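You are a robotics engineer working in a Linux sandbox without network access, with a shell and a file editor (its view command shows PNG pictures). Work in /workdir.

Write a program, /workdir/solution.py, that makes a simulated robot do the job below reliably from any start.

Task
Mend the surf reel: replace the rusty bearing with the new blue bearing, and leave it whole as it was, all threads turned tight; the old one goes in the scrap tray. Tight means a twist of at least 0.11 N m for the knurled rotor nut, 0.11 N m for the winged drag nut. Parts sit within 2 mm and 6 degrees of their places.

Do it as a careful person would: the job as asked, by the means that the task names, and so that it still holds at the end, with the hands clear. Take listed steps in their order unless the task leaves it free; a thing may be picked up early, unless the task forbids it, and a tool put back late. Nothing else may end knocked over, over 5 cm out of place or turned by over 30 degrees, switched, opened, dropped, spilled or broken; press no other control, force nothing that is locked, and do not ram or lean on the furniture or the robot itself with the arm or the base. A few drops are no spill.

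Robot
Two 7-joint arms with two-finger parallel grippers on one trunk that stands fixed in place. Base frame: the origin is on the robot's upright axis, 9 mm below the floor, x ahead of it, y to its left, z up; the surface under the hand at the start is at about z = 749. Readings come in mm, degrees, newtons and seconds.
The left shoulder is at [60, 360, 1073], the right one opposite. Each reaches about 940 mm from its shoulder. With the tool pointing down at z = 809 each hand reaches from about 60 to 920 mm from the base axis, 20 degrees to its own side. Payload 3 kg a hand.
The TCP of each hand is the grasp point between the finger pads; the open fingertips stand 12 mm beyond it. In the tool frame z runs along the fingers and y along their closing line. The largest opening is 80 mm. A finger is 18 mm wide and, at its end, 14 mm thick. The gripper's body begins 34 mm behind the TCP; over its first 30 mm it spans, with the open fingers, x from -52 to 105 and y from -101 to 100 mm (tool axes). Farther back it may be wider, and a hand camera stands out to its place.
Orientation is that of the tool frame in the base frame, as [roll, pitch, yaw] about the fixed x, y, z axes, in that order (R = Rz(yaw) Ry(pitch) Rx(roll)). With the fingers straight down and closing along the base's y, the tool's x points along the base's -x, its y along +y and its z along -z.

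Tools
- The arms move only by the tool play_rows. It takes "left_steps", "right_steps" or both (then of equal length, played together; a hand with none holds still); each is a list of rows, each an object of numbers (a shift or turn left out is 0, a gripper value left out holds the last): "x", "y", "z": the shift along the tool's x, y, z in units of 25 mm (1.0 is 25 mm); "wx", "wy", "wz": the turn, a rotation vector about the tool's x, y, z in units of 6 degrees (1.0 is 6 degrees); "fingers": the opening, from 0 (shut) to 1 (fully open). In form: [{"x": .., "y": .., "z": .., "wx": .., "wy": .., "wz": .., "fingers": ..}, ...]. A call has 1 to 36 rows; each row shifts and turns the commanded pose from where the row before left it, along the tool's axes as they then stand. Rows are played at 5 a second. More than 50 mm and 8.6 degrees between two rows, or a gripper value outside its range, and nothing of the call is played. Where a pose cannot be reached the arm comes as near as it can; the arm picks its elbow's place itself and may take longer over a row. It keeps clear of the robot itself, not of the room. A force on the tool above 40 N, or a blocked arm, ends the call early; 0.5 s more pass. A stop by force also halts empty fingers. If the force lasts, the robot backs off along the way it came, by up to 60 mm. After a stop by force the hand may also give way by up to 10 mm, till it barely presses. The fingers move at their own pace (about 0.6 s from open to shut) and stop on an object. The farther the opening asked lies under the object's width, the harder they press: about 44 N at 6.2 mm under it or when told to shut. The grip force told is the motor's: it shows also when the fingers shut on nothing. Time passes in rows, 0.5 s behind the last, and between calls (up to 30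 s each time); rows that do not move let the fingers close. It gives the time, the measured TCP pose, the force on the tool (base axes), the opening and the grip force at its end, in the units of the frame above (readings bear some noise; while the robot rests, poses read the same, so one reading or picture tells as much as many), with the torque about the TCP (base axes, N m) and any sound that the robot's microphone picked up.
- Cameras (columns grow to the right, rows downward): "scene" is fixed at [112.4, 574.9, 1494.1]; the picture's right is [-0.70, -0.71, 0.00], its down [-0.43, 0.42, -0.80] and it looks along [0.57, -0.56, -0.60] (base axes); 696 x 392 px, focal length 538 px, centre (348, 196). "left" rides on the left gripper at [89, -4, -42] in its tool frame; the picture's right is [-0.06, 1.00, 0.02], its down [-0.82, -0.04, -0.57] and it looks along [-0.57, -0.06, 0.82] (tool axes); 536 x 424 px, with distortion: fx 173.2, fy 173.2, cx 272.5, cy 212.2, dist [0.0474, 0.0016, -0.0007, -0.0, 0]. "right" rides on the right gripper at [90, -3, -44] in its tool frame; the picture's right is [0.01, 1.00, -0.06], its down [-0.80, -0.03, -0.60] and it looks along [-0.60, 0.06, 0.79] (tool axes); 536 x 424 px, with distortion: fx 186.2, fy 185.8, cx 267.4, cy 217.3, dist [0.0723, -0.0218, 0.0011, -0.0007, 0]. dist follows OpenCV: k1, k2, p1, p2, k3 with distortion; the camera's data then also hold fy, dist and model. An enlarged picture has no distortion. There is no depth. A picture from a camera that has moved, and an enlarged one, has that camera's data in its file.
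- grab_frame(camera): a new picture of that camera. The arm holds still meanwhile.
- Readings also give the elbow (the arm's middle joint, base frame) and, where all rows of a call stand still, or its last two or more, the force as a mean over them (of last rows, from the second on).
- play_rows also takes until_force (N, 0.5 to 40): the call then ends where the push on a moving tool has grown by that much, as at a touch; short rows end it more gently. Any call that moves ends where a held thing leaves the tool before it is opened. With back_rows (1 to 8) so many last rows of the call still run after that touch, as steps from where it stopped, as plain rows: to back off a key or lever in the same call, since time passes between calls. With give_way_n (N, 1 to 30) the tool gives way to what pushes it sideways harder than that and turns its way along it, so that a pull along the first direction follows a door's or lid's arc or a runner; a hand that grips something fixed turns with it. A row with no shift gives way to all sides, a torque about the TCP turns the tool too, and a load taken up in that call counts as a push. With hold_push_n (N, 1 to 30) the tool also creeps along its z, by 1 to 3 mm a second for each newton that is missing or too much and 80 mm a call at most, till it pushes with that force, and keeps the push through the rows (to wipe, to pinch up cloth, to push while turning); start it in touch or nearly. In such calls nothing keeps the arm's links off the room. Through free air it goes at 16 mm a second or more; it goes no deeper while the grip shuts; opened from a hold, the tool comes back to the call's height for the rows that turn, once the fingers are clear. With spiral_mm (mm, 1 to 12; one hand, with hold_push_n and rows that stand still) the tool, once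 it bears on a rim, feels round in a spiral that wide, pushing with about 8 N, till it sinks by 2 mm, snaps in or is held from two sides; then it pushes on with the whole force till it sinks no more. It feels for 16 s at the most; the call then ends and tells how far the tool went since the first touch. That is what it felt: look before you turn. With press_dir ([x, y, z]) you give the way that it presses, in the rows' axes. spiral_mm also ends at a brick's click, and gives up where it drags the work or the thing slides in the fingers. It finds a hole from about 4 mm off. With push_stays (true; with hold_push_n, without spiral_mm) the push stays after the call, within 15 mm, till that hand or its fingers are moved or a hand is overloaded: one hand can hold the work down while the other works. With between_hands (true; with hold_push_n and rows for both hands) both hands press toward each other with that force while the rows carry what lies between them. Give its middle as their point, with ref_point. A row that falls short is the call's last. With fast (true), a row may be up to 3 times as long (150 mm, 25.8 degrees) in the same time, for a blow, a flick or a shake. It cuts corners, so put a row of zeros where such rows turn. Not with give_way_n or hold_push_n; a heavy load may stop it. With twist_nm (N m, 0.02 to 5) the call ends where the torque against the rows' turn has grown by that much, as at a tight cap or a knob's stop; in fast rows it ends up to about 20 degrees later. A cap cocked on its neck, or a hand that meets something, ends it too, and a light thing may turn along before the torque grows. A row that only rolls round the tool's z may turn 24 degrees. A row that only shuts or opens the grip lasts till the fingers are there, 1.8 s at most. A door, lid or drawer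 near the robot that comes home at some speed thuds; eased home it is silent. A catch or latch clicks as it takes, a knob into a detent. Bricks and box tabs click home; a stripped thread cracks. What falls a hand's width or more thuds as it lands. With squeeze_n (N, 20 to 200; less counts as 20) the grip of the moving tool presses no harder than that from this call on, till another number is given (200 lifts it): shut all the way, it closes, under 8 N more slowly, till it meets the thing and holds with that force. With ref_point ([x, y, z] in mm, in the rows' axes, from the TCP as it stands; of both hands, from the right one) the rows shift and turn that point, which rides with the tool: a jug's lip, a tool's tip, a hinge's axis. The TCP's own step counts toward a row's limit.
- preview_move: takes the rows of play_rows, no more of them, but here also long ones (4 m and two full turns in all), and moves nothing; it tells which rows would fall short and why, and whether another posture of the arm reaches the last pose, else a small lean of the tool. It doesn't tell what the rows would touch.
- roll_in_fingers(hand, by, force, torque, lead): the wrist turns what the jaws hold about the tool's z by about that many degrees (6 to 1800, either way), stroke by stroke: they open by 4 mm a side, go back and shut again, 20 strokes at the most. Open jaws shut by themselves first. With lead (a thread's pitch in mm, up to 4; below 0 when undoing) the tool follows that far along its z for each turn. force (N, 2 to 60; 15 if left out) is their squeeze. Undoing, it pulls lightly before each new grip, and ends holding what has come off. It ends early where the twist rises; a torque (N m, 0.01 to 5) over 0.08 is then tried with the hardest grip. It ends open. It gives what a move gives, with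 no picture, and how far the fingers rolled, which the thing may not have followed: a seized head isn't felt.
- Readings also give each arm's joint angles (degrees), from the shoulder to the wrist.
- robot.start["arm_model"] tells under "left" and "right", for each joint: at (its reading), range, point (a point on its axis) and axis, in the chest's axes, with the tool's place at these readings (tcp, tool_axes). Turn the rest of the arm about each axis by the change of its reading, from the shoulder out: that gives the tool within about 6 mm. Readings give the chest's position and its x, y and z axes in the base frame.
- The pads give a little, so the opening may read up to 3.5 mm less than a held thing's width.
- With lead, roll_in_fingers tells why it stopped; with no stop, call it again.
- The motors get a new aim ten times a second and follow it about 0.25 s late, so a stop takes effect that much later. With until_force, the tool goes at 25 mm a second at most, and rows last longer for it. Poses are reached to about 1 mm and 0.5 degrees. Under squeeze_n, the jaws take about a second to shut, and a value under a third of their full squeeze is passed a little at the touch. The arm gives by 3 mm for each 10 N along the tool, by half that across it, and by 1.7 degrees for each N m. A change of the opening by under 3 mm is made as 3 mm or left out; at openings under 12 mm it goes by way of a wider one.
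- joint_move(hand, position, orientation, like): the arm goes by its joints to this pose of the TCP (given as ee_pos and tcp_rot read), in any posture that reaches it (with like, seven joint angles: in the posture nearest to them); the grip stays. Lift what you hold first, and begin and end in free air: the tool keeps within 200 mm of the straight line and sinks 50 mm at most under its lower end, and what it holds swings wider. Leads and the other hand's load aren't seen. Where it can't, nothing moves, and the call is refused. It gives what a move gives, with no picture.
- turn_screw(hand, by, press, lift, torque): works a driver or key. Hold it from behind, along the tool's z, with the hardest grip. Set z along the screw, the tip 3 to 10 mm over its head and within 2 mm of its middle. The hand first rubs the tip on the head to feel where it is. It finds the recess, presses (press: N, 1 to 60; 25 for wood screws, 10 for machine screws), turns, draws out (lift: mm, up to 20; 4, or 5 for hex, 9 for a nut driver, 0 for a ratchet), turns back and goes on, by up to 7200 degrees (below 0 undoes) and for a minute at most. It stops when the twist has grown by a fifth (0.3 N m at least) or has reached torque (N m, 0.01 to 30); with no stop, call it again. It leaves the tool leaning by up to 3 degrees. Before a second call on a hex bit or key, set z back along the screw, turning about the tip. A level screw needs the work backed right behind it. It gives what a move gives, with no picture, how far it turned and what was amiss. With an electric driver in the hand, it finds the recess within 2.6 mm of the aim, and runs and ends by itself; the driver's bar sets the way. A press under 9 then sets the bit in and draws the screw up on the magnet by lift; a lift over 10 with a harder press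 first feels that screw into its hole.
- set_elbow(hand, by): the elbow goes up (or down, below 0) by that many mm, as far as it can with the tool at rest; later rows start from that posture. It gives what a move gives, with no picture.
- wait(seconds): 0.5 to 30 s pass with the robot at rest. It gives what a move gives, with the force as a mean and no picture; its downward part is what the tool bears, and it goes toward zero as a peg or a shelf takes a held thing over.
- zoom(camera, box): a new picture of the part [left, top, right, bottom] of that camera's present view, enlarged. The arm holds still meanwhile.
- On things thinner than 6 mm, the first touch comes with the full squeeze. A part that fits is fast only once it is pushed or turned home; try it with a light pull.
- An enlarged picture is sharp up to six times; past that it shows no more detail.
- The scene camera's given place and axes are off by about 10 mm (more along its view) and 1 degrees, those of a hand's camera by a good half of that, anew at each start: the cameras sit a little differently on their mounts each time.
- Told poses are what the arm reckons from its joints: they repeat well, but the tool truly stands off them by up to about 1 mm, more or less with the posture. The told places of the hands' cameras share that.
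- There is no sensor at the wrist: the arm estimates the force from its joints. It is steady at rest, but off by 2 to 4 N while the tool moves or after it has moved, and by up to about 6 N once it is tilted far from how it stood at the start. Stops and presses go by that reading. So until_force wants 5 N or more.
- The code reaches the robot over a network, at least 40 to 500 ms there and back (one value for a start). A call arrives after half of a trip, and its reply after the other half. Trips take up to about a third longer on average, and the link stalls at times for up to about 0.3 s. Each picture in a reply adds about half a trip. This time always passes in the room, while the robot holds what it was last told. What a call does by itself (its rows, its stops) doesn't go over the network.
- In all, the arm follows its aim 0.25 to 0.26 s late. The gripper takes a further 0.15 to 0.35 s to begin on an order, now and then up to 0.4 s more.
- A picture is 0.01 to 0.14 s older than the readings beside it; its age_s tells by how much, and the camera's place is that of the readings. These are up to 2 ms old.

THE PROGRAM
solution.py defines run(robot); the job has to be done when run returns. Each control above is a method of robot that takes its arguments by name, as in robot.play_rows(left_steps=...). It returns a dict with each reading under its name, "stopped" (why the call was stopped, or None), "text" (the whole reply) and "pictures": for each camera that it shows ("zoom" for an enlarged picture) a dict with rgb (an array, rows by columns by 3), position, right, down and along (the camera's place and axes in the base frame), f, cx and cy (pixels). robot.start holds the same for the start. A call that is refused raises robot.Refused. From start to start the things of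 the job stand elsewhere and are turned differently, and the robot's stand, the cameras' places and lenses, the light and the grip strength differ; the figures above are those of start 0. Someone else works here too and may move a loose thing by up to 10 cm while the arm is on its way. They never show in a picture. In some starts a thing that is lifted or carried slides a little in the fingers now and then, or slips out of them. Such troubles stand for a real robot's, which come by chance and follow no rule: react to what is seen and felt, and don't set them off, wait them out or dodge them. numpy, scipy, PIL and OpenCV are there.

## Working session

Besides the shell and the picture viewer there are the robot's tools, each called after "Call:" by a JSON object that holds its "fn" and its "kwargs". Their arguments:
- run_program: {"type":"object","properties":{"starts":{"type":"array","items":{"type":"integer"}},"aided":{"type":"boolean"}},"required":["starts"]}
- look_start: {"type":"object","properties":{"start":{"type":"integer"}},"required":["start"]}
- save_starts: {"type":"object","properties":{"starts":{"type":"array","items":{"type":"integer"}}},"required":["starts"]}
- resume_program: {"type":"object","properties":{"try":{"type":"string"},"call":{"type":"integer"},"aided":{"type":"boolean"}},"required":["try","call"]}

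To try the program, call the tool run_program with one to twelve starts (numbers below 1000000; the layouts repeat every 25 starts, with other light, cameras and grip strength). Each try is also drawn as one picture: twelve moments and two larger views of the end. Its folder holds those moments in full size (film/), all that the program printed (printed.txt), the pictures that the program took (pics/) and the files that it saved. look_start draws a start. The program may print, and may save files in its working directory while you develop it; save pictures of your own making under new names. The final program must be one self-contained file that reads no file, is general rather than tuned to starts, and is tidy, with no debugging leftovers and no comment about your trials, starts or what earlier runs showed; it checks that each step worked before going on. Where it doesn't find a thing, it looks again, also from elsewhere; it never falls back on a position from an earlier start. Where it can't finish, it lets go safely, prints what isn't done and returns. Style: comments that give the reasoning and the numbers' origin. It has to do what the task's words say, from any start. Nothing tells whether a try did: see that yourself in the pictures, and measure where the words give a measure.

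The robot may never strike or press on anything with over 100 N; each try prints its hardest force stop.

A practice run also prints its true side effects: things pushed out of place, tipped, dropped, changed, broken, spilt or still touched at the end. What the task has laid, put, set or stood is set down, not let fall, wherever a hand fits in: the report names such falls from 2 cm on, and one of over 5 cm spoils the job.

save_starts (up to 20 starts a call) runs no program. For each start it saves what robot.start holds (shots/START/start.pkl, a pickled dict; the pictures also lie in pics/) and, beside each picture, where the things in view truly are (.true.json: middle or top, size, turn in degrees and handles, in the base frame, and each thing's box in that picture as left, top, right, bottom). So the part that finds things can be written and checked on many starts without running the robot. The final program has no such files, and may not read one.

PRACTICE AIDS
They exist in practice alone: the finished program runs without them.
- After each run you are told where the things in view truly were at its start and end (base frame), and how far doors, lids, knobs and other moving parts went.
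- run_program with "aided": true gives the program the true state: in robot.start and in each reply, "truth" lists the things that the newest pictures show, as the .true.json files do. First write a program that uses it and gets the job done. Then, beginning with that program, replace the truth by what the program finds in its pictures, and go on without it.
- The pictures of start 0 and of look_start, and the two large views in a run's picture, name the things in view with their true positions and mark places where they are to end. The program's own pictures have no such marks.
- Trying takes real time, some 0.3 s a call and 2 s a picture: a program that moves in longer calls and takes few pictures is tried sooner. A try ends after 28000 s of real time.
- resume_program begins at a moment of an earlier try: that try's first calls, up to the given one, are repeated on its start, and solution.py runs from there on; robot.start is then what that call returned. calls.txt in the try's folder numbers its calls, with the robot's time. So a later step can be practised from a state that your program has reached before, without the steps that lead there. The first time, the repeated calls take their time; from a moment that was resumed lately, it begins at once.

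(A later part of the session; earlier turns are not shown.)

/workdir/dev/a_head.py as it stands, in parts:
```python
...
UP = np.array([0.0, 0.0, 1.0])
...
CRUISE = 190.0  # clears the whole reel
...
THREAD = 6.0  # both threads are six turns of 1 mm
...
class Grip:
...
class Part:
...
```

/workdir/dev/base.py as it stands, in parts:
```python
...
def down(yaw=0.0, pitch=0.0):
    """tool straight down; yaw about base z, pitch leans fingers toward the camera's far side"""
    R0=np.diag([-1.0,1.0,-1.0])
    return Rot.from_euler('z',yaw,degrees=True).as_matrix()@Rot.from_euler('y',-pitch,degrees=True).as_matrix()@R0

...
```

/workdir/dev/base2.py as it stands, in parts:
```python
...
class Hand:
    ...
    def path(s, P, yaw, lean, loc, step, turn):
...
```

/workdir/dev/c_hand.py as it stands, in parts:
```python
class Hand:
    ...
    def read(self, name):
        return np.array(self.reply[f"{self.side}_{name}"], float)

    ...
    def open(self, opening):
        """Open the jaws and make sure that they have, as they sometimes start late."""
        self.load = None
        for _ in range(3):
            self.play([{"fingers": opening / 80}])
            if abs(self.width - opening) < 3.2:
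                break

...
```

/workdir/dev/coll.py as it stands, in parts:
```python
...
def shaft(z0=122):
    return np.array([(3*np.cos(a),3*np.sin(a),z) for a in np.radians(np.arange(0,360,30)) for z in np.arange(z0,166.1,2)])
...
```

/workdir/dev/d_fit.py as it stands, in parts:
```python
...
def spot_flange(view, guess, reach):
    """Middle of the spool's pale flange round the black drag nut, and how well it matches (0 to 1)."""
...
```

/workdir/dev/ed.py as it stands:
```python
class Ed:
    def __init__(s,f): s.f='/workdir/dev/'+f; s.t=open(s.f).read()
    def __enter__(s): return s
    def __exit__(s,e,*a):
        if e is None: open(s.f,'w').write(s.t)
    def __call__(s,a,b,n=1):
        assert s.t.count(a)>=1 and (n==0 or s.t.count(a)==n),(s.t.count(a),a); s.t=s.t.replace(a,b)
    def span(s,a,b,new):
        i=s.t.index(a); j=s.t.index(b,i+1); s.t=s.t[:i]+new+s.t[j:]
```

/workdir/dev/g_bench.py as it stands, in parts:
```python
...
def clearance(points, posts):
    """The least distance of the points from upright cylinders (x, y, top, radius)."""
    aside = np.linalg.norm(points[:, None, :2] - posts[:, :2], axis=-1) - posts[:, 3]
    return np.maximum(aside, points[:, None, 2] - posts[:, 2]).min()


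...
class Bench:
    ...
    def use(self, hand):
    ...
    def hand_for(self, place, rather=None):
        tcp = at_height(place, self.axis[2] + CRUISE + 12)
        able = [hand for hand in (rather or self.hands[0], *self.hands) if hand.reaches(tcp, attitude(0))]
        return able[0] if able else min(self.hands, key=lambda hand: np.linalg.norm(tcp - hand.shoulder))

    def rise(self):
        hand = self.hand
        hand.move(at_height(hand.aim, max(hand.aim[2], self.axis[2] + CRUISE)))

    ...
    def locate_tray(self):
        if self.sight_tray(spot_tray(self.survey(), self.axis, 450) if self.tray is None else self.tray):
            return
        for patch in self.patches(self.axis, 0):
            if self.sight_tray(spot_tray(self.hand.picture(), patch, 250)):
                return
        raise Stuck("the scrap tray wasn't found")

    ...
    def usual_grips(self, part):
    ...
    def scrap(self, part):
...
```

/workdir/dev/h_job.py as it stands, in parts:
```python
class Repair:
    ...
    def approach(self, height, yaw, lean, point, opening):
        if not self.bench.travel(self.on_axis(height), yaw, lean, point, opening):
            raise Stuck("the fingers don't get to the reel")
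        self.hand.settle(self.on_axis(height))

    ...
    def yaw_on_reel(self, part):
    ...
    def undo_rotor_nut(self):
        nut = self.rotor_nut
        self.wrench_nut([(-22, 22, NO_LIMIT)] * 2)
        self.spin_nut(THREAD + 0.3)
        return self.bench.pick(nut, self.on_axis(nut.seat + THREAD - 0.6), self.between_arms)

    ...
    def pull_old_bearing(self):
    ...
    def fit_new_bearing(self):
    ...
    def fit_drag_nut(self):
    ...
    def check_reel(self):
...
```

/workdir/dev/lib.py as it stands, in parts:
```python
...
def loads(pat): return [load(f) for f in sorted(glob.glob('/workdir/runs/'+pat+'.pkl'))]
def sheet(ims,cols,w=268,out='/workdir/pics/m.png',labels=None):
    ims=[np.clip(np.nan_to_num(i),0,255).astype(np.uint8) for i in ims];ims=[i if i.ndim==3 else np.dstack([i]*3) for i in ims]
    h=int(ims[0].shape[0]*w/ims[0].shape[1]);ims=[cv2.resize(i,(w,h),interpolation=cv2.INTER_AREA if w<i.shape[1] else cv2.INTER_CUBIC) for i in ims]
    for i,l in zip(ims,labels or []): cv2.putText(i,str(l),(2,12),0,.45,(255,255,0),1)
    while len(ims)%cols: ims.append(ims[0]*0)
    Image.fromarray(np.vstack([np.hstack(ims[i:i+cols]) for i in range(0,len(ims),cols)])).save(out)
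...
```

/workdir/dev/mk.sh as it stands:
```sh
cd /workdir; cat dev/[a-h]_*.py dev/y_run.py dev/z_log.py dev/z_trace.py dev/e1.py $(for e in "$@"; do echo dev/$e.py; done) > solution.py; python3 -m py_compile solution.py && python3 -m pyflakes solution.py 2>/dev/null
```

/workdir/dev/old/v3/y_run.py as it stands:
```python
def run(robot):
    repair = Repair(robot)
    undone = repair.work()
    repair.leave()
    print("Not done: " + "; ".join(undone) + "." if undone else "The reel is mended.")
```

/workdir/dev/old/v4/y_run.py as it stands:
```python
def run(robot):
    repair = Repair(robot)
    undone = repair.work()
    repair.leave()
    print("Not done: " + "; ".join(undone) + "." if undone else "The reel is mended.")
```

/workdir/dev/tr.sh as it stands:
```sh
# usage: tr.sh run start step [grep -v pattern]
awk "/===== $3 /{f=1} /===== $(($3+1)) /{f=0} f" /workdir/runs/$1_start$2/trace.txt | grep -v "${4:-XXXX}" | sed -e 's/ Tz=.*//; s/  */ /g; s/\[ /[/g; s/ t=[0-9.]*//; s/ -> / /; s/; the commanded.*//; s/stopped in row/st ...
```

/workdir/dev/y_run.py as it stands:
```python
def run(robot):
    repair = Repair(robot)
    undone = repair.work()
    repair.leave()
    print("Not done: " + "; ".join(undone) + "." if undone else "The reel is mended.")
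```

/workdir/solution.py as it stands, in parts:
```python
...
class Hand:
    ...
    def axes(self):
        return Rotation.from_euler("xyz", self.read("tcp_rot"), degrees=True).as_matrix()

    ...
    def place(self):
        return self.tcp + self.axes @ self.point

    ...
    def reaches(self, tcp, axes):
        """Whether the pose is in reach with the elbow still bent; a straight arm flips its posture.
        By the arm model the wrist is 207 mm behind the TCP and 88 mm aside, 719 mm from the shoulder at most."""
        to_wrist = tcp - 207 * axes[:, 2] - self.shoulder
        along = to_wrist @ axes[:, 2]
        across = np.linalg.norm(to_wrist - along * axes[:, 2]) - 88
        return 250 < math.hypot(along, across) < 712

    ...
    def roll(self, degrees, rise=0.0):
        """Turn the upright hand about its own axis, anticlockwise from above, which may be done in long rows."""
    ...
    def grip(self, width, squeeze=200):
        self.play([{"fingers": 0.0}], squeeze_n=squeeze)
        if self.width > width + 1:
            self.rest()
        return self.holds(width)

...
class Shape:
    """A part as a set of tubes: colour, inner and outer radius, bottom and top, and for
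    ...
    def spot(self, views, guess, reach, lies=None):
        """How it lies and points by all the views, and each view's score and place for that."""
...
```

```bash
cd /workdir; mkdir -p dev/old/v4; cp dev/[a-h]_*.py dev/y_run.py dev/old/v4/; sed -n 125,215p dev/h_job.py; cat dev/[a-h]_*.py dev/y_run.py | wc; cat dev/[a-h]_*.py dev/y_run.py | awk 'length>120'
```

```text
        self.bench.locate(self.new)

    def yaw_on_reel(self, part):
        if part.grip.lean:
            return self.hand.side_yaw(self.axis)
        if part is self.drag_nut:
            return self.hand.yaws(-180, 0)[1]
        if part is self.rotor_nut:
            return self.between_arms + 45
        if part in (self.shim, self.gear):
            return self.between_arms
        if part is self.rotor and abs(wrapped(self.hand.yaw - part.angle)) > 90:
            return self.bench.facing - 180 * self.hand.sign
        return self.bench.facing

    # ----- The rotor and its nut -----

    def turn_rotor(self, direction, within):
        """Take the rotor, which spins freely, by an arm and turn its bail that way; gives where it then points."""
        hand, foot = self.hand, self.on_axis(self.rotor.seat)
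        for _ in range(TRIES + 3):
            error = wrapped(rotor_angle(self.bench.look_round(self.on_axis(140), 48), foot) - direction)
            if abs(error) < within:
                return direction + error
            turn = float(np.clip(-error, -60, 60))
            halfway = wrapped(direction + error + turn / 2 + 30 * hand.sign, 180) - 30 * hand.sign
            nearer = np.sign(heading(halfway + 90) @ (hand.shoulder - foot))
            if self.bench.pick(self.rotor, foot, halfway - turn / 2, self.by_arm(nearer), 20):
                with suppress(Slipped):
                    hand.move(hand.aim, halfway + turn / 2, turn=4)
                hand.open(self.rotor.grip.opening)
        raise Stuck("the rotor can't be turned")

    def reach_nut(self, yaw, lean, height):
        """Straddle the rotor nut. The point 5 mm off the fingertips' middle puts their lower corner beside it."""
        self.approach(145, yaw, lean, (math.copysign(5, lean), 0, 12), 25)  # from 5 mm over the rotor's arms
        if not self.hand.feel(self.on_axis(height + 2.5)):
            raise Stuck("the fingers don't get down to the rotor nut")

    def nut_stroke(self, start, end, lean, height, **options):
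        """Swing back 2.5 mm higher, grip the rotor nut, turn it and let go; True if the twist met its limit."""
        hand, width = self.hand, self.rotor_nut.grip.width
        grip, clear = self.on_axis(height), self.on_axis(height + 2.5)
        for _ in range(TRIES):
            hand.follow([(clear, hand.yaw, lean)] + [(place, start, lean) for place in np.linspace(clear, grip, 4)])
            if hand.grip(width):
                hand.move(grip, end, lean, **options)
            held, resisted = hand.holds(width), "torque grew" in hand.reply["text"]
            hand.open(25)
            if held:
                return resisted
        raise Stuck("the rotor nut can't be gripped")

    def spin_nut(self, turns):
        """Run the loose rotor nut along its thread, up for positive turns. Upright fingers end 46 mm under
        the shaft's top, where the palm meets it, which is just short of the seated nut. Leaning by 25 degrees
        they get 3 mm down its side, and the rotor's arms leave them a quarter turn."""
        hand, lean, height = self.hand, 25, ROTOR_NUT_TOP - 3
        yaws = [yaw for yaw in self.between_arms + np.sign(turns) * np.arange(-44, 45, 2)
                if hand.reaches(self.on_axis(height + 14), attitude(yaw, lean))]
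        if len(yaws) < 2:
            raise Stuck("the rotor nut is out of reach")
        self.turn_rotor(self.bench.facing, within=10)
        self.reach_nut(self.between_arms, lean, height)
        for _ in range(math.ceil(360 * turns / (yaws[-1] - yaws[0]))):
            self.nut_stroke(yaws[0], yaws[-1], lean, height)
        hand.follow([(self.on_axis(height + 2.5), yaw, lean) for yaw in (hand.yaw, self.between_arms)])

    def wrench_nut(self, strokes):
        """Loosen or tighten the rotor nut by strokes (from, to, limit on the twist); gives how many met their
        limit. On 3 mm of knurl the pads may slip at about the twist asked. Leaning by 50 degrees they bear on
        all of it, but then they fit in only from the rotor's open side, opposite the bail. So the bail is first
        turned 60 degrees across the forearm: nearer to its line the wrist locks, and farther is out of reach."""
        hand, lean, height = self.hand, -50, ROTOR_NUT_TOP - 7
        middle = self.turn_rotor(hand.outward(self.axis) + 60 * hand.sign, within=6) - 180 * hand.sign
        self.reach_nut(middle, lean, height)
        return sum(self.nut_stroke(middle + start, middle + end, lean, height, turn=abs(end - start) / 6,
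                                   twist_nm=limit) for start, end, limit in strokes)

    # ----- Taking apart -----

    def take_off(self, part, loosen=None):
        """Take the part off the reel and stand it on the table. `loosen` frees and grips one that can't just be
        picked up. If it slips near the shaft it may have slid back down, so the fingers try there again."""
        hand, slipped = self.hand, False
        self.bench.survey()
        for _ in range(TRIES):
            try:
                if loosen() if loosen else self.bench.pick(part, self.on_axis(part.seat), self.yaw_on_reel(part)):
                    if self.lift_off(part):
                        return self.bench.set_down(part, hand)
   1524    9527   76672
            if (hand.reaches(tcp + CRUISE * UP, axes) and hand.reaches(tcp, axes) and self.hand_for(spot, taker) is taker
```

```bash
cd /workdir; python3 - <<'E'
import sys; sys.path.insert(0,'/workdir/dev')
from ed import Ed
with Ed('a_head.py') as e:
    e('import math\n','''"""Mend the surf reel: swap its rusty bearing for the blue one and put it together again.

The nearer hand finds the reel and calibrates its own camera on the spool. It takes the parts off the
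upright shaft one by one, stands them on bare table, puts the rusty bearing in the scrap tray, presses the
blue one in and refits the rest in reverse. Parts may slip or be moved, so each is looked for anew before
it is picked up. Every grip is checked by the jaws' width, and every seat by the height at which it's felt.

Units are mm, degrees and newtons. Sizes of the reel are measured on it, by camera and by touch;
those of the hand are from the robot's description. A part's "foot" is the middle of its underside.
"""
import math
''')
with Ed('g_bench.py') as e:
    e('''            if (hand.reaches(tcp + CRUISE * UP, axes) and hand.reaches(tcp, axes) and self.hand_for(spot, taker) is taker
                    and clearance(spot[None], posts) > needs + 12 and clearance(tcp + hull @ axes.T, posts) > 12):
''','''            if (hand.reaches(tcp + CRUISE * UP, axes) and hand.reaches(tcp, axes)
                    and self.hand_for(spot, taker) is taker
                    and clearance(spot[None], posts) > needs + 12 and clearance(tcp + hull @ axes.T, posts) > 12):
''')
    e('''    def use(self, hand):
''','''    def use(self, hand):
        """Go on with this hand. At first it learns the table's colour, since each camera has its own cast."""
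''')
    e('''    def hand_for(self, place, rather=None):
''','''    def hand_for(self, place, rather=None):
        """The hand that reaches the place; if both do, the preferred or else the working one."""
''')
    e('''    def rise(self):
        hand = self.hand
''','''    def rise(self):
        hand = self.hand
''')
    e('''    def locate_tray(self):
''','''    def locate_tray(self):
        """Look closely where the tray was last seen; if it isn't there, search the table."""
''')
    e('''    def usual_grips(self, part):
''','''    def usual_grips(self, part):
        """The grip that puts the part on the reel, at every yaw that the wrist allows, the easiest first."""
''')
    e('''        needs = max(part.shape.radius, part.grip.opening / 2 + 14) + 10
''','''        needs = max(part.shape.radius, part.grip.opening / 2 + 14) + 10  # a finger is 14 mm thick
''')
    e('''(ahead > 100) & (ahead < 290)]
''','''(ahead > 100) & (ahead < 290)]  # nearer, the palm would meet the reel
''')
    e('''    def scrap(self, part):
''','''    def scrap(self, part):
        """Stand the part in the middle of the tray, whose floor is 4 mm up; done when it is seen in there."""
''')
with Ed('h_job.py') as e:
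    e('''        self.drag_nut = Part(''','''        # From the top of the shaft down. The palm meets the shaft's top when upright fingertips are 120 mm
        # above the table, so the grips are shallow, and the low retainer is taken with the hand leaning.
        self.drag_nut = Part(''')
    e('''        self.old = Part("rusty bearing", 88, Grip((0, 0, 15), 20.7, 32), (5.5, 21, 0), Shape((rusty, 5.3, 10.5, 0, 11)))
''','''        self.old = Part("rusty bearing", 88, Grip((0, 0, 15), 20.7, 32), (5.5, 21, 0), Shape(
            (rusty, 5.3, 10.5, 0, 11)))
''')
    e('''        self.hand = self.bench = self.axis = None
        self.slack = None
''','''        self.hand = self.bench = None
        self.axis = None  # where the shaft's line meets the table
        self.slack = None  # how many turns the drag nut is from tight
''')
    e('''    def approach(self, height, yaw, lean, point, opening):
''','''    def approach(self, height, yaw, lean, point, opening):
        """Bring that point of the hand onto the reel's axis."""
''')
    e('''        views = []
        for point''','''        views = []
        # From all round, aslant, near and far: only then do the camera's errors show apart from the reel's place.
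        for point''')
    e('''        if misfit > 0.3:
''','''        if misfit > 0.3:  # mm; true rims fit to a fraction of that
''')
    e('''    def yaw_on_reel(self, part):
''','''    def yaw_on_reel(self, part):
        """The hand's yaw for this part: clear of the rotor's arms, and for a nut with room to turn it on."""
''')
    e('''            return self.bench.facing - 180 * self.hand.sign
''','''            return self.bench.facing - 180 * self.hand.sign  # it has been picked up by its other arm
''')
    e('''            turn = float(np.clip(-error, -60, 60))
''','''            turn = float(np.clip(-error, -60, 60))  # with the next line, this keeps the wrist within its range
''')
    e('''    def undo_rotor_nut(self):
''','''    def undo_rotor_nut(self):
        """Once it has run to its thread's end, upright fingers reach it."""
''')
    e('''    def pull_old_bearing(self):
''','''    def pull_old_bearing(self):
        """It sits tight and is smooth, so it is twisted to and fro as it is pulled. The leaning fingers stand
        on the neck, which holds its lowest 3 mm; when it is out of that they take it anew, farther down."""
''')
    e('''        for rise, pull in ((5, 4.0), (34, 8.0)):
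''','''        for rise, pull in ((5, 4.0), (34, 8.0)):  # out of the neck, then off the pinion; a mm pulls about 3 N
''')
    e('''            if not hand.grip(old.grip.width):
''','''            if not hand.grip(old.grip.width):  # after a slip it lies on the pinion's top
''')
    e('''        """Fetch the part and lower it down the shaft till it rests; the hand still holds it."""
''','''        """Fetch the part and lower it down the shaft till it rests; the hand still holds it. One that stops
        early has shifted in the fingers, so it is set down and taken anew. If it slips, the fingers try at
        each height where it may have come to rest before the table is searched."""
''')
    e('''            except Slipped:  # perhaps down the shaft
''','''            except Slipped:
''')
    e('''    def fit_new_bearing(self):
''','''    def fit_new_bearing(self):
        """Twist it onto the pinion as far as the upright hand goes, then push it home with the leaning fingertips,
        one on each side of the shaft. A push fit takes up to 25 N, and the force reading may be 6 N off."""
''')
    e('''        hand.roll(-90, -0.6)
''','''        hand.roll(-90, -0.6)  # a quarter turn, pressing lightly, catches the thread
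''')
    e('''    def fit_drag_nut(self):
''','''    def fit_drag_nut(self):
        """Half a turn at a time, and by 15 degrees toward the thread's end. When it is tight its wing prises the
        jaws apart; against 20 N on fingers 18 mm wide that takes about 0.3 N m, well over what is asked."""
''')
    e('''        turned = 0.0
        while hand.width < nut.grip.width + 1.8:
            if turned > (THREAD + 2) * 360:''','''        done = 0.0
        while hand.width < nut.grip.width + 1.8:
            if done > (THREAD + 2) * 360:''')
    e('THREAD - turned / 360','THREAD - done / 360')
    e('THREAD * 360 - 15 - turned))','THREAD * 360 - 15 - done))')
    e('            turned += stroke','            done += stroke')
    e('''    def check_reel(self):
''','''    def check_reel(self):
        """A part that stood proud would raise the spool and the drag nut, so these are measured as at first."""
''')
    e('''            except (Stuck, self.robot.Refused) as trouble:
''','''            except Exception as trouble:  # whatever it is, the hands must still let go safely
''')
E
cat > dev/final.sh <<'E'
cd /workdir; cat dev/[a-h]_*.py dev/y_run.py > solution.py; python3 -m py_compile solution.py; awk 'length>120{print FILENAME": "FNR" too long"}' solution.py
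E
sh dev/final.sh; sh dev/mk.sh
```

```text
(no output)
```

Call:
{"fn": "run_program", "kwargs": {"starts": [225,226,227,228,229,230,231,232,233,234,235,211]}}

```text
start 225: the program ran to its end; ended at 2054 s after 1005 calls; force stops 2, the hardest at 40 N; side effects: none; picture: runs/082_start225/film.png
truly, at the start (base frame, mm): blue bearing middle [453.0, 65.0, 754.0], turned -21.0 degrees; surf reel rotor middle [607.0, 84.0, 861.0], turned -89.0 degrees; surf reel spool middle [599.0, 84.0, 881.0], turned -89.0 degrees; winged drag nut middle [599.0, 84.0, 915.0], turned -89.0 degrees; scrap tray top [666.0, -88.0, 753.0], turned -97.0 degrees; scrap tray middle [666.0, -88.0, 760.0], turned -97.0 degrees; gear cover middle [655.0, -363.0, 768.0], turned -112.0 degrees
truly, at the end (base frame, mm): surf reel rotor middle [608.0, 84.0, 861.0], turned -90.0 degrees; surf reel spool middle [599.0, 84.0, 881.0], turned -170.0 degrees; winged drag nut middle [599.0, 84.0, 915.0], turned 179.0 degrees; rusty bearing middle [665.0, -89.0, 758.0], turned -97.0 degrees; scrap tray top [666.0, -88.0, 753.0], turned -97.0 degrees; twin grip handle middle [428.0, -635.0, 764.0], turned -101.0 degrees; brass drive gear middle [428.0, -517.0, 754.0], turned -64.0 degrees; pinion gear middle [479.0, -505.0, 756.0], turned -137.0 degrees; wooden grip middle [516.0, 518.0, 761.0], turned -71.0 degrees
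axis [599.4  84.2 749.4] slack 0.00 1.0 left
!! 310.2 05 shim stopped in row 15 (left hand): the held thing left
wrench . . yaw -128 [ 24.  32.  17. 111. -69.  67. -42.]
!! 926.3 10 bearing stopped in row 1 (left hand): the force on the too
!! 1004.7 11 tray stopped in row 3 (left hand): the held thing left 
!! 1136.6 12 bearing stopped in row 3 (left hand): the force on the too
wrench . *16 *8 *1 *7 *1 . . yaw -170 [ -11.   29.   44.  127. -113.   46.  -49.]
The reel is mended.
0:31 1:20 2:177 3:35 4:25 5:34 6:37 7:386 8:50 9:43 10:126 11:100 12:75 13:53 14:55 15:423 16:31 17:43 18:43 19:54 20:174 21:21 22:12

start 226: the program ran to its end; ended at 2004 s after 982 calls; force stops 0; side effects: none; picture: runs/082_start226/film.png
truly, at the start (base frame, mm): blue bearing middle [498.0, 0.0, 746.0], turned 30.0 degrees; surf reel rotor middle [630.0, 60.0, 852.0], turned -93.0 degrees; surf reel spool middle [621.0, 60.0, 873.0], turned -93.0 degrees; winged drag nut middle [621.0, 60.0, 907.0], turned 178.0 degrees; scrap tray top [599.0, -73.0, 744.0], turned -78.0 degrees; red pawl middle [629.0, 322.0, 744.0], turned 52.0 degrees; pawl spring middle [669.0, 310.0, 744.0], turned 170.0 degrees; red pawl middle [651.0, 398.0, 744.0], turned -54.0 degrees
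truly, at the end (base frame, mm): surf reel rotor middle [630.0, 60.0, 852.0], turned -93.0 degrees; surf reel spool middle [621.0, 60.0, 873.0], turned -171.0 degrees; winged drag nut middle [621.0, 60.0, 907.0], turned 164.0 degrees; rusty bearing middle [598.0, -74.0, 750.0], turned -95.0 degrees; scrap tray top [599.0, -73.0, 744.0], turned -78.0 degrees; brass drive gear middle [398.0, -544.0, 745.0], turned -80.0 degrees; twin grip handle middle [463.0, -639.0, 755.0], turned -54.0 degrees; pinion gear middle [479.0, -545.0, 748.0], turned -120.0 degrees
axis [621.6  60.1 741.2] slack 0.74 -3.0 left
!! 377.2 07 nut stopped in row 9 (left hand): the held thing left 
wrench . . yaw -126 [ 36.  36.   5. 103. -62.  65. -46.]
wrench *1 *4 *0 *0 *1 *3 . . yaw -174 [ -15.   39.   50.  122. -118.   50.  -54.]
The reel is mended.
0:30 1:20 2:180 3:33 4:22 5:32 6:32 7:404 8:49 9:38 10:78 11:69 12:75 13:100 14:53 15:404 16:28 17:39 18:40 19:51 20:187 21:20 22:11

start 227: the program ran to its end; ended at 1998 s after 1028 calls; force stops 1, the hardest at 40 N; side effects: none; picture: runs/082_start227/film.png
truly, at the start (base frame, mm): blue bearing middle [625.0, -136.0, 742.0], turned 97.0 degrees; surf reel rotor middle [755.0, -117.0, 849.0], turned -91.0 degrees; surf reel spool middle [746.0, -117.0, 869.0], turned -91.0 degrees; winged drag nut middle [746.0, -117.0, 904.0], turned 61.0 degrees; scrap tray top [743.0, -273.0, 741.0], turned -87.0 degrees; red pawl middle [723.0, 106.0, 741.0], turned 62.0 degrees
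truly, at the end (base frame, mm): blue bearing middle [746.0, -116.0, 831.0], turned 49.0 degrees; surf reel rotor middle [755.0, -116.0, 849.0], turned -92.0 degrees; surf reel spool middle [746.0, -117.0, 869.0], turned -64.0 degrees; winged drag nut middle [746.0, -117.0, 903.0], turned 164.0 degrees; rusty bearing middle [743.0, -273.0, 746.0], turned 126.0 degrees; scrap tray top [743.0, -273.0, 741.0], turned -87.0 degrees
axis [ 746.4 -116.7  737.2] slack 0.26 -1.5 right
!! 358.8 07 nut stopped in row 9 (right hand): the held thing left
wrench . . yaw 162 [  -2.   43.   29.  101. -105.   43.  -61.]
!! 887.3 10 bearing stopped in row 36 (right hand): the held thing lef
!! 1046.0 12 bearing stopped in row 4 (right hand): the force on the to
wrench *10 *0 *0 *5 *5 *3 . . yaw 120 [ 22.  50.  12.  80. -66.  70. -55.]
!! 1652.1 17 gear stopped in row 6 (right hand): the held thing left
The reel is mended.
0:31 1:18 2:158 3:36 4:23 5:31 6:34 7:390 8:48 9:38 10:97 11:69 12:75 13:47 14:64 15:398 16:34 17:114 18:40 19:44 20:171 21:23 22:10

start 228: the program ran to its end; ended at 2308 s after 1033 calls; force stops 1, the hardest at 40 N; side effects: none; picture: runs/082_start228/film.png
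truly, at the start (base frame, mm): blue bearing middle [540.0, 142.0, 739.0], turned 134.0 degrees; surf reel rotor middle [661.0, 46.0, 845.0], turned -95.0 degrees; surf reel spool middle [652.0, 47.0, 866.0], turned -95.0 degrees; winged drag nut middle [652.0, 47.0, 901.0], turned -116.0 degrees; scrap tray top [618.0, -129.0, 737.0], turned -114.0 degrees; pawl spring middle [709.0, 295.0, 737.0], turned 162.0 degrees; red pawl middle [627.0, 371.0, 737.0], turned -20.0 degrees; red pawl middle [691.0, 356.0, 737.0], turned -2.0 degrees; bronze click wheel middle [617.0, 416.0, 737.0], turned -115.0 degrees; fly reel spool middle [810.0, 315.0, 753.0], turned -117.0 degrees; pawl spring middle [751.0, 436.0, 737.0], turned 145.0 degrees
truly, at the end (base frame, mm): surf reel rotor middle [661.0, 46.0, 845.0], turned -95.0 degrees; surf reel spool middle [653.0, 47.0, 866.0], turned -97.0 degrees; winged drag nut middle [652.0, 47.0, 900.0], turned 164.0 degrees; rusty bearing middle [616.0, -129.0, 743.0], turned 96.0 degrees; scrap tray top [618.0, -129.0, 737.0], turned -114.0 degrees
axis [652.4  46.7 734.8] slack 0.75 -5.0 left
!! 421.2 07 nut stopped in row 10 (left hand): the held thing left
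wrench . . yaw -126 [ 36.  42.   4.  95. -61.  66. -49.]
!! 1218.5 12 bearing stopped in row 3 (left hand): the force on the too
!! 1724.1 15 nut stopped in row 10 (left hand): the held thing left
!! 1755.0 15 nut stopped in row 9 (left hand): the held thing left 
wrench *1 *2 *3 *1 . *0 . . yaw -170 [   7.   35.   27.  113. -107.   43.  -53.]
The reel is mended.
0:36 1:26 2:183 3:37 4:26 5:46 6:36 7:458 8:56 9:46 10:88 11:86 12:96 13:59 14:62 15:522 16:33 17:55 18:53 19:52 20:204 21:25 22:14

start 229: the program ran to its end; ended at 2172 s after 1050 calls; force stops 0; side effects: none; picture: runs/082_start229/film.png
truly, at the start (base frame, mm): blue bearing middle [756.0, 271.0, 737.0], turned 171.0 degrees; surf reel rotor middle [778.0, 163.0, 844.0], turned -83.0 degrees; surf reel spool middle [770.0, 162.0, 864.0], turned -83.0 degrees; winged drag nut middle [770.0, 162.0, 898.0], turned -83.0 degrees; scrap tray top [699.0, -6.0, 736.0], turned -68.0 degrees; scrap tray middle [699.0, -6.0, 743.0], turned -68.0 degrees; gear bridge middle [674.0, -318.0, 769.0], turned -17.0 degrees
truly, at the end (base frame, mm): surf reel rotor middle [778.0, 163.0, 844.0], turned -83.0 degrees; surf reel spool middle [770.0, 162.0, 864.0], turned -84.0 degrees; winged drag nut middle [770.0, 162.0, 898.0], turned 162.0 degrees; rusty bearing middle [697.0, -8.0, 741.0], turned -48.0 degrees; scrap tray top [699.0, -6.0, 736.0], turned -68.0 degrees
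axis [770.2 161.2 733.4] slack 0.00 7.0 left
!! 392.3 07 nut stopped in row 10 (left hand): the held thing left
wrench . . yaw -113 [  6.  59.  33.  73. -79.  83. -53.]
wrench . *9 *3 *15 *2 *1 . . yaw -158 [  -9.   46.   34.   99. -107.   46.  -63.]
!! 1848.0 18 shim stopped in row 6 (left hand): the held thing left 
The reel is mended.
0:36 1:23 2:174 3:38 4:27 5:32 6:33 7:428 8:50 9:40 10:88 11:78 12:122 13:60 14:54 15:434 16:57 17:38 18:94 19:49 20:176 21:24 22:11

start 230: the program ran to its end; ended at 1885 s after 989 calls; force stops 0; side effects: none; picture: runs/082_start230/film.png
truly, at the start (base frame, mm): blue bearing middle [551.0, 162.0, 747.0], turned 173.0 degrees; surf reel rotor middle [583.0, 43.0, 853.0], turned -89.0 degrees; surf reel spool middle [575.0, 43.0, 874.0], turned -89.0 degrees; winged drag nut middle [575.0, 43.0, 909.0], turned -164.0 degrees; scrap tray top [549.0, -163.0, 745.0], turned -105.0 degrees; scrap tray middle [549.0, -163.0, 752.0], turned -105.0 degrees
truly, at the end (base frame, mm): surf reel rotor middle [583.0, 43.0, 853.0], turned -89.0 degrees; surf reel spool middle [575.0, 43.0, 874.0], turned -78.0 degrees; winged drag nut middle [575.0, 43.0, 908.0], turned 179.0 degrees; rusty bearing middle [547.0, -164.0, 751.0], turned -46.0 degrees; scrap tray top [549.0, -163.0, 745.0], turned -105.0 degrees; brass drive gear middle [471.0, -566.0, 746.0], turned -98.0 degrees
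axis [575.1  43.3 742.2] slack 1.68 1.0 left
!! 335.7 07 nut stopped in row 7 (left hand): the held thing left 
wrench . . yaw -131 [ 27.  33.  19. 110. -69.  68. -42.]
wrench *8 *5 *1 *6 *1 *1 . . yaw -175 [  11.   25.   25.  126. -111.   39.  -45.]
The reel is mended.
0:31 1:27 2:131 3:36 4:19 5:33 6:32 7:389 8:47 9:37 10:81 11:71 12:80 13:53 14:53 15:400 16:27 17:45 18:45 19:45 20:167 21:18 22:10

start 231: the program ran to its end; ended at 2017 s after 982 calls; force stops 0; side effects: none; picture: runs/082_start231/film.png
truly, at the start (base frame, mm): blue bearing middle [640.0, 92.0, 745.0], turned 73.0 degrees; surf reel rotor middle [538.0, 3.0, 852.0], turned -92.0 degrees; surf reel spool middle [530.0, 4.0, 872.0], turned -92.0 degrees; winged drag nut middle [530.0, 4.0, 907.0], turned 86.0 degrees; scrap tray top [476.0, -134.0, 743.0], turned -118.0 degrees; gear cover middle [577.0, -469.0, 759.0], turned -142.0 degrees; scrap tray middle [476.0, -134.0, 751.0], turned -118.0 degrees
truly, at the end (base frame, mm): surf reel rotor middle [538.0, 3.0, 852.0], turned -91.0 degrees; surf reel spool middle [530.0, 4.0, 872.0], turned -108.0 degrees; winged drag nut middle [530.0, 4.0, 906.0], turned 164.0 degrees; rusty bearing middle [475.0, -134.0, 749.0], turned -91.0 degrees; scrap tray top [476.0, -134.0, 743.0], turned -118.0 degrees; brass drive gear middle [388.0, -600.0, 745.0], turned -76.0 degrees; pinion gear middle [452.0, -561.0, 747.0], turned -76.0 degrees; twin grip handle middle [349.0, -705.0, 755.0], turned -48.0 degrees; wooden grip middle [471.0, 495.0, 752.0], turned -120.0 degrees; red sealed bearing middle [484.0, -592.0, 745.0], turned -122.0 degrees; gear bridge middle [403.0, -471.0, 777.0], turned -96.0 degrees
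axis [529.7   3.6 740.5] slack 1.43 -1.5 left
!! 364.1 07 nut stopped in row 7 (left hand): the held thing left 
wrench . . yaw -136 [ 39.  30.  12. 113. -66.  65. -41.]
wrench *1 . *1 *3 *16 . . . yaw -180 [  -9.   33.   52.  130. -117.   51.  -49.]
The reel is mended.
0:31 1:25 2:155 3:33 4:22 5:34 6:34 7:414 8:50 9:41 10:85 11:75 12:81 13:58 14:64 15:423 16:30 17:48 18:42 19:48 20:183 21:21 22:10

start 232: the program ran to its end; ended at 140 s after 83 calls; force stops 0; side effects: none; picture: runs/082_start232/film.png
truly, at the start (base frame, mm): blue bearing middle [614.0, -114.0, 745.0], turned 43.0 degrees; surf reel rotor middle [793.0, -79.0, 851.0], turned -85.0 degrees; surf reel spool middle [785.0, -80.0, 872.0], turned -85.0 degrees; winged drag nut middle [785.0, -80.0, 908.0], turned -112.0 degrees; scrap tray top [705.0, 85.0, 743.0], turned -166.0 degrees; scrap tray middle [705.0, 85.0, 750.0], turned -166.0 degrees
truly, at the end (base frame, mm): blue bearing middle [614.0, -114.0, 745.0], turned 43.0 degrees; surf reel rotor middle [793.0, -79.0, 851.0], turned -85.0 degrees; surf reel spool middle [785.0, -80.0, 872.0], turned -85.0 degrees; winged drag nut middle [785.0, -80.0, 908.0], turned -112.0 degrees; scrap tray top [705.0, 85.0, 743.0], turned -166.0 degrees
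Couldn't find the reel: the reel wasn't found.
Not done: find the reel; find the blue bearing and the scrap tray; take off the drag nut; take off the spool; feel the shaft; take off the shim; take off the clicker gear; take off the rotor nut; take off the rotor; take off the retainer; take off the rusty bearing; put the rusty bearing in the scrap tray; fit the blue bearing; refit the retainer; refit the rotor; refit and tighten the rotor nut; turn the rotor back; refit the clicker gear; refit the shim; refit the spool; refit and tighten the drag nut; check the reel; check the scrap tray.

start 233: the program ran to its end; ended at 2056 s after 995 calls; force stops 0; side effects: none; picture: runs/082_start233/film.png
truly, at the start (base frame, mm): blue bearing middle [670.0, 123.0, 746.0], turned -48.0 degrees; surf reel rotor middle [640.0, 13.0, 852.0], turned -89.0 degrees; surf reel spool middle [632.0, 13.0, 873.0], turned -89.0 degrees; winged drag nut middle [632.0, 13.0, 907.0], turned -89.0 degrees; scrap tray top [581.0, -152.0, 744.0], turned -83.0 degrees; red pawl middle [536.0, 300.0, 744.0], turned 27.0 degrees; red pawl middle [575.0, 341.0, 744.0], turned 19.0 degrees; pawl spring middle [663.0, 261.0, 744.0], turned 144.0 degrees; bronze click wheel middle [620.0, 392.0, 744.0], turned -121.0 degrees; pawl spring middle [679.0, 367.0, 744.0], turned -172.0 degrees; scrap tray middle [581.0, -152.0, 751.0], turned -83.0 degrees; surf reel leaflet middle [872.0, -125.0, 873.0], turned -88.0 degrees
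truly, at the end (base frame, mm): surf reel rotor middle [640.0, 13.0, 852.0], turned -89.0 degrees; surf reel spool middle [632.0, 12.0, 873.0], turned -95.0 degrees; winged drag nut middle [632.0, 13.0, 907.0], turned 178.0 degrees; rusty bearing middle [579.0, -153.0, 750.0], turned 137.0 degrees; scrap tray top [581.0, -152.0, 744.0], turned -83.0 degrees; brass drive gear middle [457.0, -572.0, 745.0], turned -122.0 degrees
axis [631.2  13.2 741.6] slack 0.00 1.0 left
!! 422.1 07 nut stopped in row 8 (left hand): the held thing left 
wrench . . yaw -132 [ 36.  40.   8.  97. -64.  65. -50.]
wrench *1 *1 *5 *1 *1 *4 . . yaw -176 [   3.   35.   34.  115. -111.   43.  -54.]
The reel is mended.
0:33 1:43 2:185 3:33 4:22 5:32 6:33 7:435 8:50 9:39 10:92 11:77 12:82 13:48 14:56 15:419 16:28 17:43 18:43 19:45 20:178 21:21 22:11

start 234: the program ran to its end; ended at 1716 s after 803 calls; force stops 0; side effects: none; picture: runs/082_start234/film.png
truly, at the start (base frame, mm): blue bearing middle [695.0, 79.0, 745.0], turned 93.0 degrees; surf reel rotor middle [771.0, -83.0, 851.0], turned -90.0 degrees; surf reel spool middle [762.0, -83.0, 872.0], turned -90.0 degrees; winged drag nut middle [762.0, -83.0, 907.0], turned 22.0 degrees; scrap tray top [767.0, -237.0, 743.0], turned -123.0 degrees; red pawl middle [705.0, 236.0, 743.0], turned 81.0 degrees; red pawl middle [714.0, 284.0, 743.0], turned 3.0 degrees; pawl spring middle [815.0, 155.0, 743.0], turned -169.0 degrees; wooden grip middle [691.0, 356.0, 752.0], turned -104.0 degrees; bronze click wheel middle [791.0, 289.0, 743.0], turned -54.0 degrees
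truly, at the end (base frame, mm): blue bearing middle [763.0, -83.0, 833.0], turned 123.0 degrees; surf reel rotor middle [768.0, -89.0, 851.0], turned -134.0 degrees; clicker gear middle [642.0, 7.0, 742.0], turned 180.0 degrees; red spool shim middle [642.0, -53.0, 742.0], turned -179.0 degrees; surf reel spool middle [623.0, -213.0, 764.0], turned -90.0 degrees; knurled rotor nut middle [762.0, -83.0, 852.0], turned 154.0 degrees; winged drag nut middle [643.0, -123.0, 749.0], turned 0.0 degrees; rusty bearing middle [765.0, -236.0, 749.0], turned -61.0 degrees; scrap tray top [767.0, -237.0, 743.0], turned -123.0 degrees
axis [762.1 -83.6 740.5] slack 1.45 0.5 right
!! 372.9 07 nut stopped in row 9 (right hand): the held thing left
wrench . . yaw 166 [ 14.  43.  12.  95. -97.  33. -63.]
Couldn't refit and tighten the rotor nut: the rotor nut can't be gripped.
Not done: refit and tighten the rotor nut; turn the rotor back; refit the clicker gear; refit the shim; refit the spool; refit and tighten the drag nut; check the reel; check the scrap tray.
0:35 1:31 2:151 3:33 4:27 5:33 6:33 7:427 8:53 9:42 10:86 11:79 12:82 13:50 14:58

start 235: the program ran to its end; ended at 2128 s after 988 calls; force stops 0; side effects: none; picture: runs/082_start235/film.png
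truly, at the start (base frame, mm): blue bearing middle [420.0, 100.0, 739.0], turned 65.0 degrees; surf reel rotor middle [550.0, 54.0, 846.0], turned -93.0 degrees; surf reel spool middle [542.0, 55.0, 866.0], turned -93.0 degrees; winged drag nut middle [542.0, 55.0, 901.0], turned -9.0 degrees; scrap tray top [491.0, -93.0, 738.0], turned -81.0 degrees; red pawl middle [535.0, 322.0, 738.0], turned 68.0 degrees; red pawl middle [513.0, 393.0, 738.0], turned -7.0 degrees; pawl spring middle [639.0, 375.0, 738.0], turned 165.0 degrees; bronze click wheel middle [489.0, 434.0, 737.0], turned -52.0 degrees
truly, at the end (base frame, mm): surf reel rotor middle [550.0, 54.0, 846.0], turned -93.0 degrees; surf reel spool middle [542.0, 55.0, 866.0], turned -156.0 degrees; winged drag nut middle [542.0, 55.0, 900.0], turned 164.0 degrees; rusty bearing middle [489.0, -94.0, 743.0], turned 52.0 degrees; scrap tray top [491.0, -93.0, 738.0], turned -81.0 degrees; twin grip handle middle [351.0, -605.0, 749.0], turned -140.0 degrees; pinion gear middle [448.0, -582.0, 741.0], turned -99.0 degrees
axis [541.8  54.7 734.3] slack 1.35 -3.5 left
!! 421.0 07 nut stopped in row 8 (left hand): the held thing left 
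wrench . . yaw -130 [ 40.  29.   5. 117. -64.  62. -40.]
wrench *1 *6 *2 *0 . *4 . . yaw -175 [ -14.   31.   52.  133. -117.   52.  -45.]
The reel is mended.
0:36 1:44 2:170 3:35 4:27 5:46 6:33 7:426 8:51 9:46 10:83 11:79 12:85 13:55 14:58 15:439 16:33 17:53 18:44 19:50 20:194 21:23 22:12

start 211: the program ran to its end; ended at 1931 s after 1005 calls; force stops 2, the hardest at 40 N; side effects: none; picture: runs/082_start211/film.png
truly, at the start (base frame, mm): blue bearing middle [661.0, 402.0, 752.0], turned -20.0 degrees; surf reel rotor middle [794.0, 155.0, 859.0], turned -86.0 degrees; surf reel spool middle [786.0, 154.0, 879.0], turned -86.0 degrees; winged drag nut middle [786.0, 154.0, 915.0], turned 108.0 degrees; scrap tray top [582.0, 244.0, 751.0], turned 108.0 degrees
truly, at the end (base frame, mm): surf reel rotor middle [794.0, 155.0, 859.0], turned -86.0 degrees; surf reel spool middle [786.0, 154.0, 879.0], turned -90.0 degrees; winged drag nut middle [786.0, 154.0, 913.0], turned 180.0 degrees; rusty bearing middle [581.0, 242.0, 756.0], turned -82.0 degrees; scrap tray top [582.0, 244.0, 751.0], turned 108.0 degrees
axis [785.6 152.6 746.8] slack 1.48 4.5 left
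!! 339.3 07 nut stopped in row 9 (left hand): the held thing left 
wrench . . yaw -116 [ 12.  57.  24.  70. -74.  79. -57.]
!! 1254.1 15 nut stopped in row 16 (left hand): the force on the to
!! 1372.5 15 nut stopped in row 16 (left hand): the force on the to
wrench *1 *1 *0 *8 *1 *1 . . yaw -160 [  -9.   46.   34.   97. -106.   44.  -66.]
The reel is mended.
0:32 1:21 2:145 3:30 4:21 5:32 6:32 7:390 8:46 9:37 10:86 11:69 12:76 13:50 14:49 15:423 16:32 17:40 18:82 19:42 20:164 21:18 22:9
```

```bash
cd /workdir; sh dev/tr.sh 082 232 0 | head -24; python3 - <<'E'
exec(open('/workdir/dev/lib.py').read())
D=loads('082_start232/v*')
print(len(D))
for d in D[:30]:
    if d['target'] is not None: print(d['side'],d['target'],round(d['yaw']),round(d['lean']),*spot_flange(d['view'],d['target'],35))
sheet([d['picture']['rgb'] for d in D[:8]],4,320)
E
```

```text
===== 0 find the reel
 move 0.0 0.0 True #1 l at=[379.2 581.1 1180.3] y=0 l=0 w=80.0 F=[0.4 -1.7 -0.6]
 move 0 0 True #2 r at=[787.7 -79.3 1036.7] y=0 l=0 w=80.0 F=[-0.3 -1.5 0.6]
 move 90 0 True #5 r at=[791.7 -87.1 1036.4] y=90 l=0 w=80.0 F=[1.7 -2.2 0.3]
 move 126.0 -35 True #8 r at=[791.8 -86.9 1061.3] y=126 l=-35 w=80.0 F=[1.3 -1.6 -1.9]
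 move 180 0 True #11 r at=[792.1 -86.9 1036.1] y=180 l=0 w=80.0 F=[-0.3 0.9 -0.1]
 move 0.0 0.0 True #14 l at=[379.4 580. 1180.2] y=0 l=0 w=80.0 F=[2.3 0.7 -1.6]
 move 0.0 0.0 True #15 r at=[480. 0.5 1149.4] y=0 l=0 w=80.0 F=[2.2 -2. 1.8]
 move 0.0 0.0 True #18 l at=[379.5 580. 1180.2] y=0 l=0 w=80.0 F=[1.7 1.4 1.2]
 move 0 0 True #19 r at=[796.1 -83.9 1037.6] y=0 l=0 w=80.0 F=[-0.2 -1. 0.5]
 move 90 0 True #22 r at=[790.5 -85.7 1036.7] y=90 l=0 w=80.0 F=[1.5 -1. 0.8]
 move 125.6 -35 True #25 r at=[790.3 -85.8 1061.3] y=126 l=-35 w=80.0 F=[-0.5 0.5 0.1]
 move 180 0 True #28 r at=[790.8 -84.9 1036.8] y=180 l=0 w=80.0 F=[0.2 -2.1 1.5]
 move 0.0 0.0 True #31 l at=[379.4 580.1 1180.2] y=0 l=0 w=80.0 F=[2. 0.9 -0.6]
 move 0.0 0.0 True #32 r at=[480.7 -250. 1150.1] y=0 l=0 w=80.0 F=[1.5 -0.1 2.5]
 move 0.0 0.0 True #35 l at=[379.5 580.2 1180.2] y=0 l=0 w=80.0 F=[0.5 0.6 0.8]
 move 0 0 True #36 r at=[792.2 -75.1 1036.8] y=0 l=0 w=80.0 F=[0.4 -0.5 -0.9]
 move 90 0 True #39 r at=[790.6 -87.3 1036.1] y=90 l=0 w=80.0 F=[0.9 -0.6 1.7]
 move 126.2 -35 True #42 r at=[790.9 -87.2 1061.6] y=126 l=-35 w=80.0 F=[2.1 -1. -0.4]
 move 180 0 True #45 r at=[790.7 -86.9 1036.2] y=180 l=0 w=80.0 F=[0.6 -1.9 2.4]
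 move 0.0 0.0 True #48 r at=[379.4 -579.7 1179.5] y=0 l=0 w=80.0 F=[0.5 -1.2 1.1]
 move 0.0 0.0 True #49 l at=[480.1 1.6 1150.2] y=0 l=0 w=80.0 F=[-0.8 -1.2 -0.2]
 move 0.0 0.0 True #52 l at=[380.2 579.9 1180.9] y=0 l=0 w=80.0 F=[-1.7 -0.2 0.2]
 move 0 0 True #53 r at=[784.3 -75.6 1036.3] y=0 l=0 w=80.0 F=[0.5 -2.2 1.6]
24
right [788. -80. 901.] 0 0 [791.5 -87.  901. ] 0.5762657523155212
right [791.5 -87.  901. ] 90 0 [791. -76. 901.] 0.5642349720001221
right [791.5 -87.  901. ] 126 -35 [784.5 -69.  901. ] 0.6290119290351868
right [791.5 -87.  901. ] 180 0 [781.  -71.5 901. ] 0.4851987063884735
right [796. -84. 901.] 0 0 [790. -86. 901.] 0.5899212956428528
right [790. -86. 901.] 90 0 [791. -76. 901.] 0.5651431679725647
right [790. -86. 901.] 126 -35 [785. -69. 901.] 0.6370159387588501
right [790. -86. 901.] 180 0 [781. -72. 901.] 0.48319339752197266
right [792. -76. 901.] 0 0 [790.5 -87.5 901. ] 0.5863277912139893
right [790.5 -87.5 901. ] 90 0 [791.  -75.5 901. ] 0.560718297958374
right [790.5 -87.5 901. ] 126 -35 [784.5 -69.5 901. ] 0.6253522038459778
right [790.5 -87.5 901. ] 180 0 [781. -72. 901.] 0.4872052073478699
right [784. -76. 901.] 0 0 [792.5 -87.5 901. ] 0.5558945536613464
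right [792.5 -87.5 901. ] 90 0 [791.  -75.5 901. ] 0.555722713470459
right [792.5 -87.5 901. ] 126 -35 [784.5 -69.  901. ] 0.6145942807197571
right [792.5 -87.5 901. ] 180 0 [780. -71. 901.] 0.44878703355789185
right [784. -76. 901.] 0 0 [792.5 -87.  901. ] 0.5577123761177063
right [792.5 -87.  901. ] 90 0 [791.5 -76.  901. ] 0.5629855990409851
right [792.5 -87.  901. ] 126 -35 [784.5 -69.  901. ] 0.6092954277992249
right [792.5 -87.  901. ] 180 0 [780. -71. 901.] 0.44181308150291443
```

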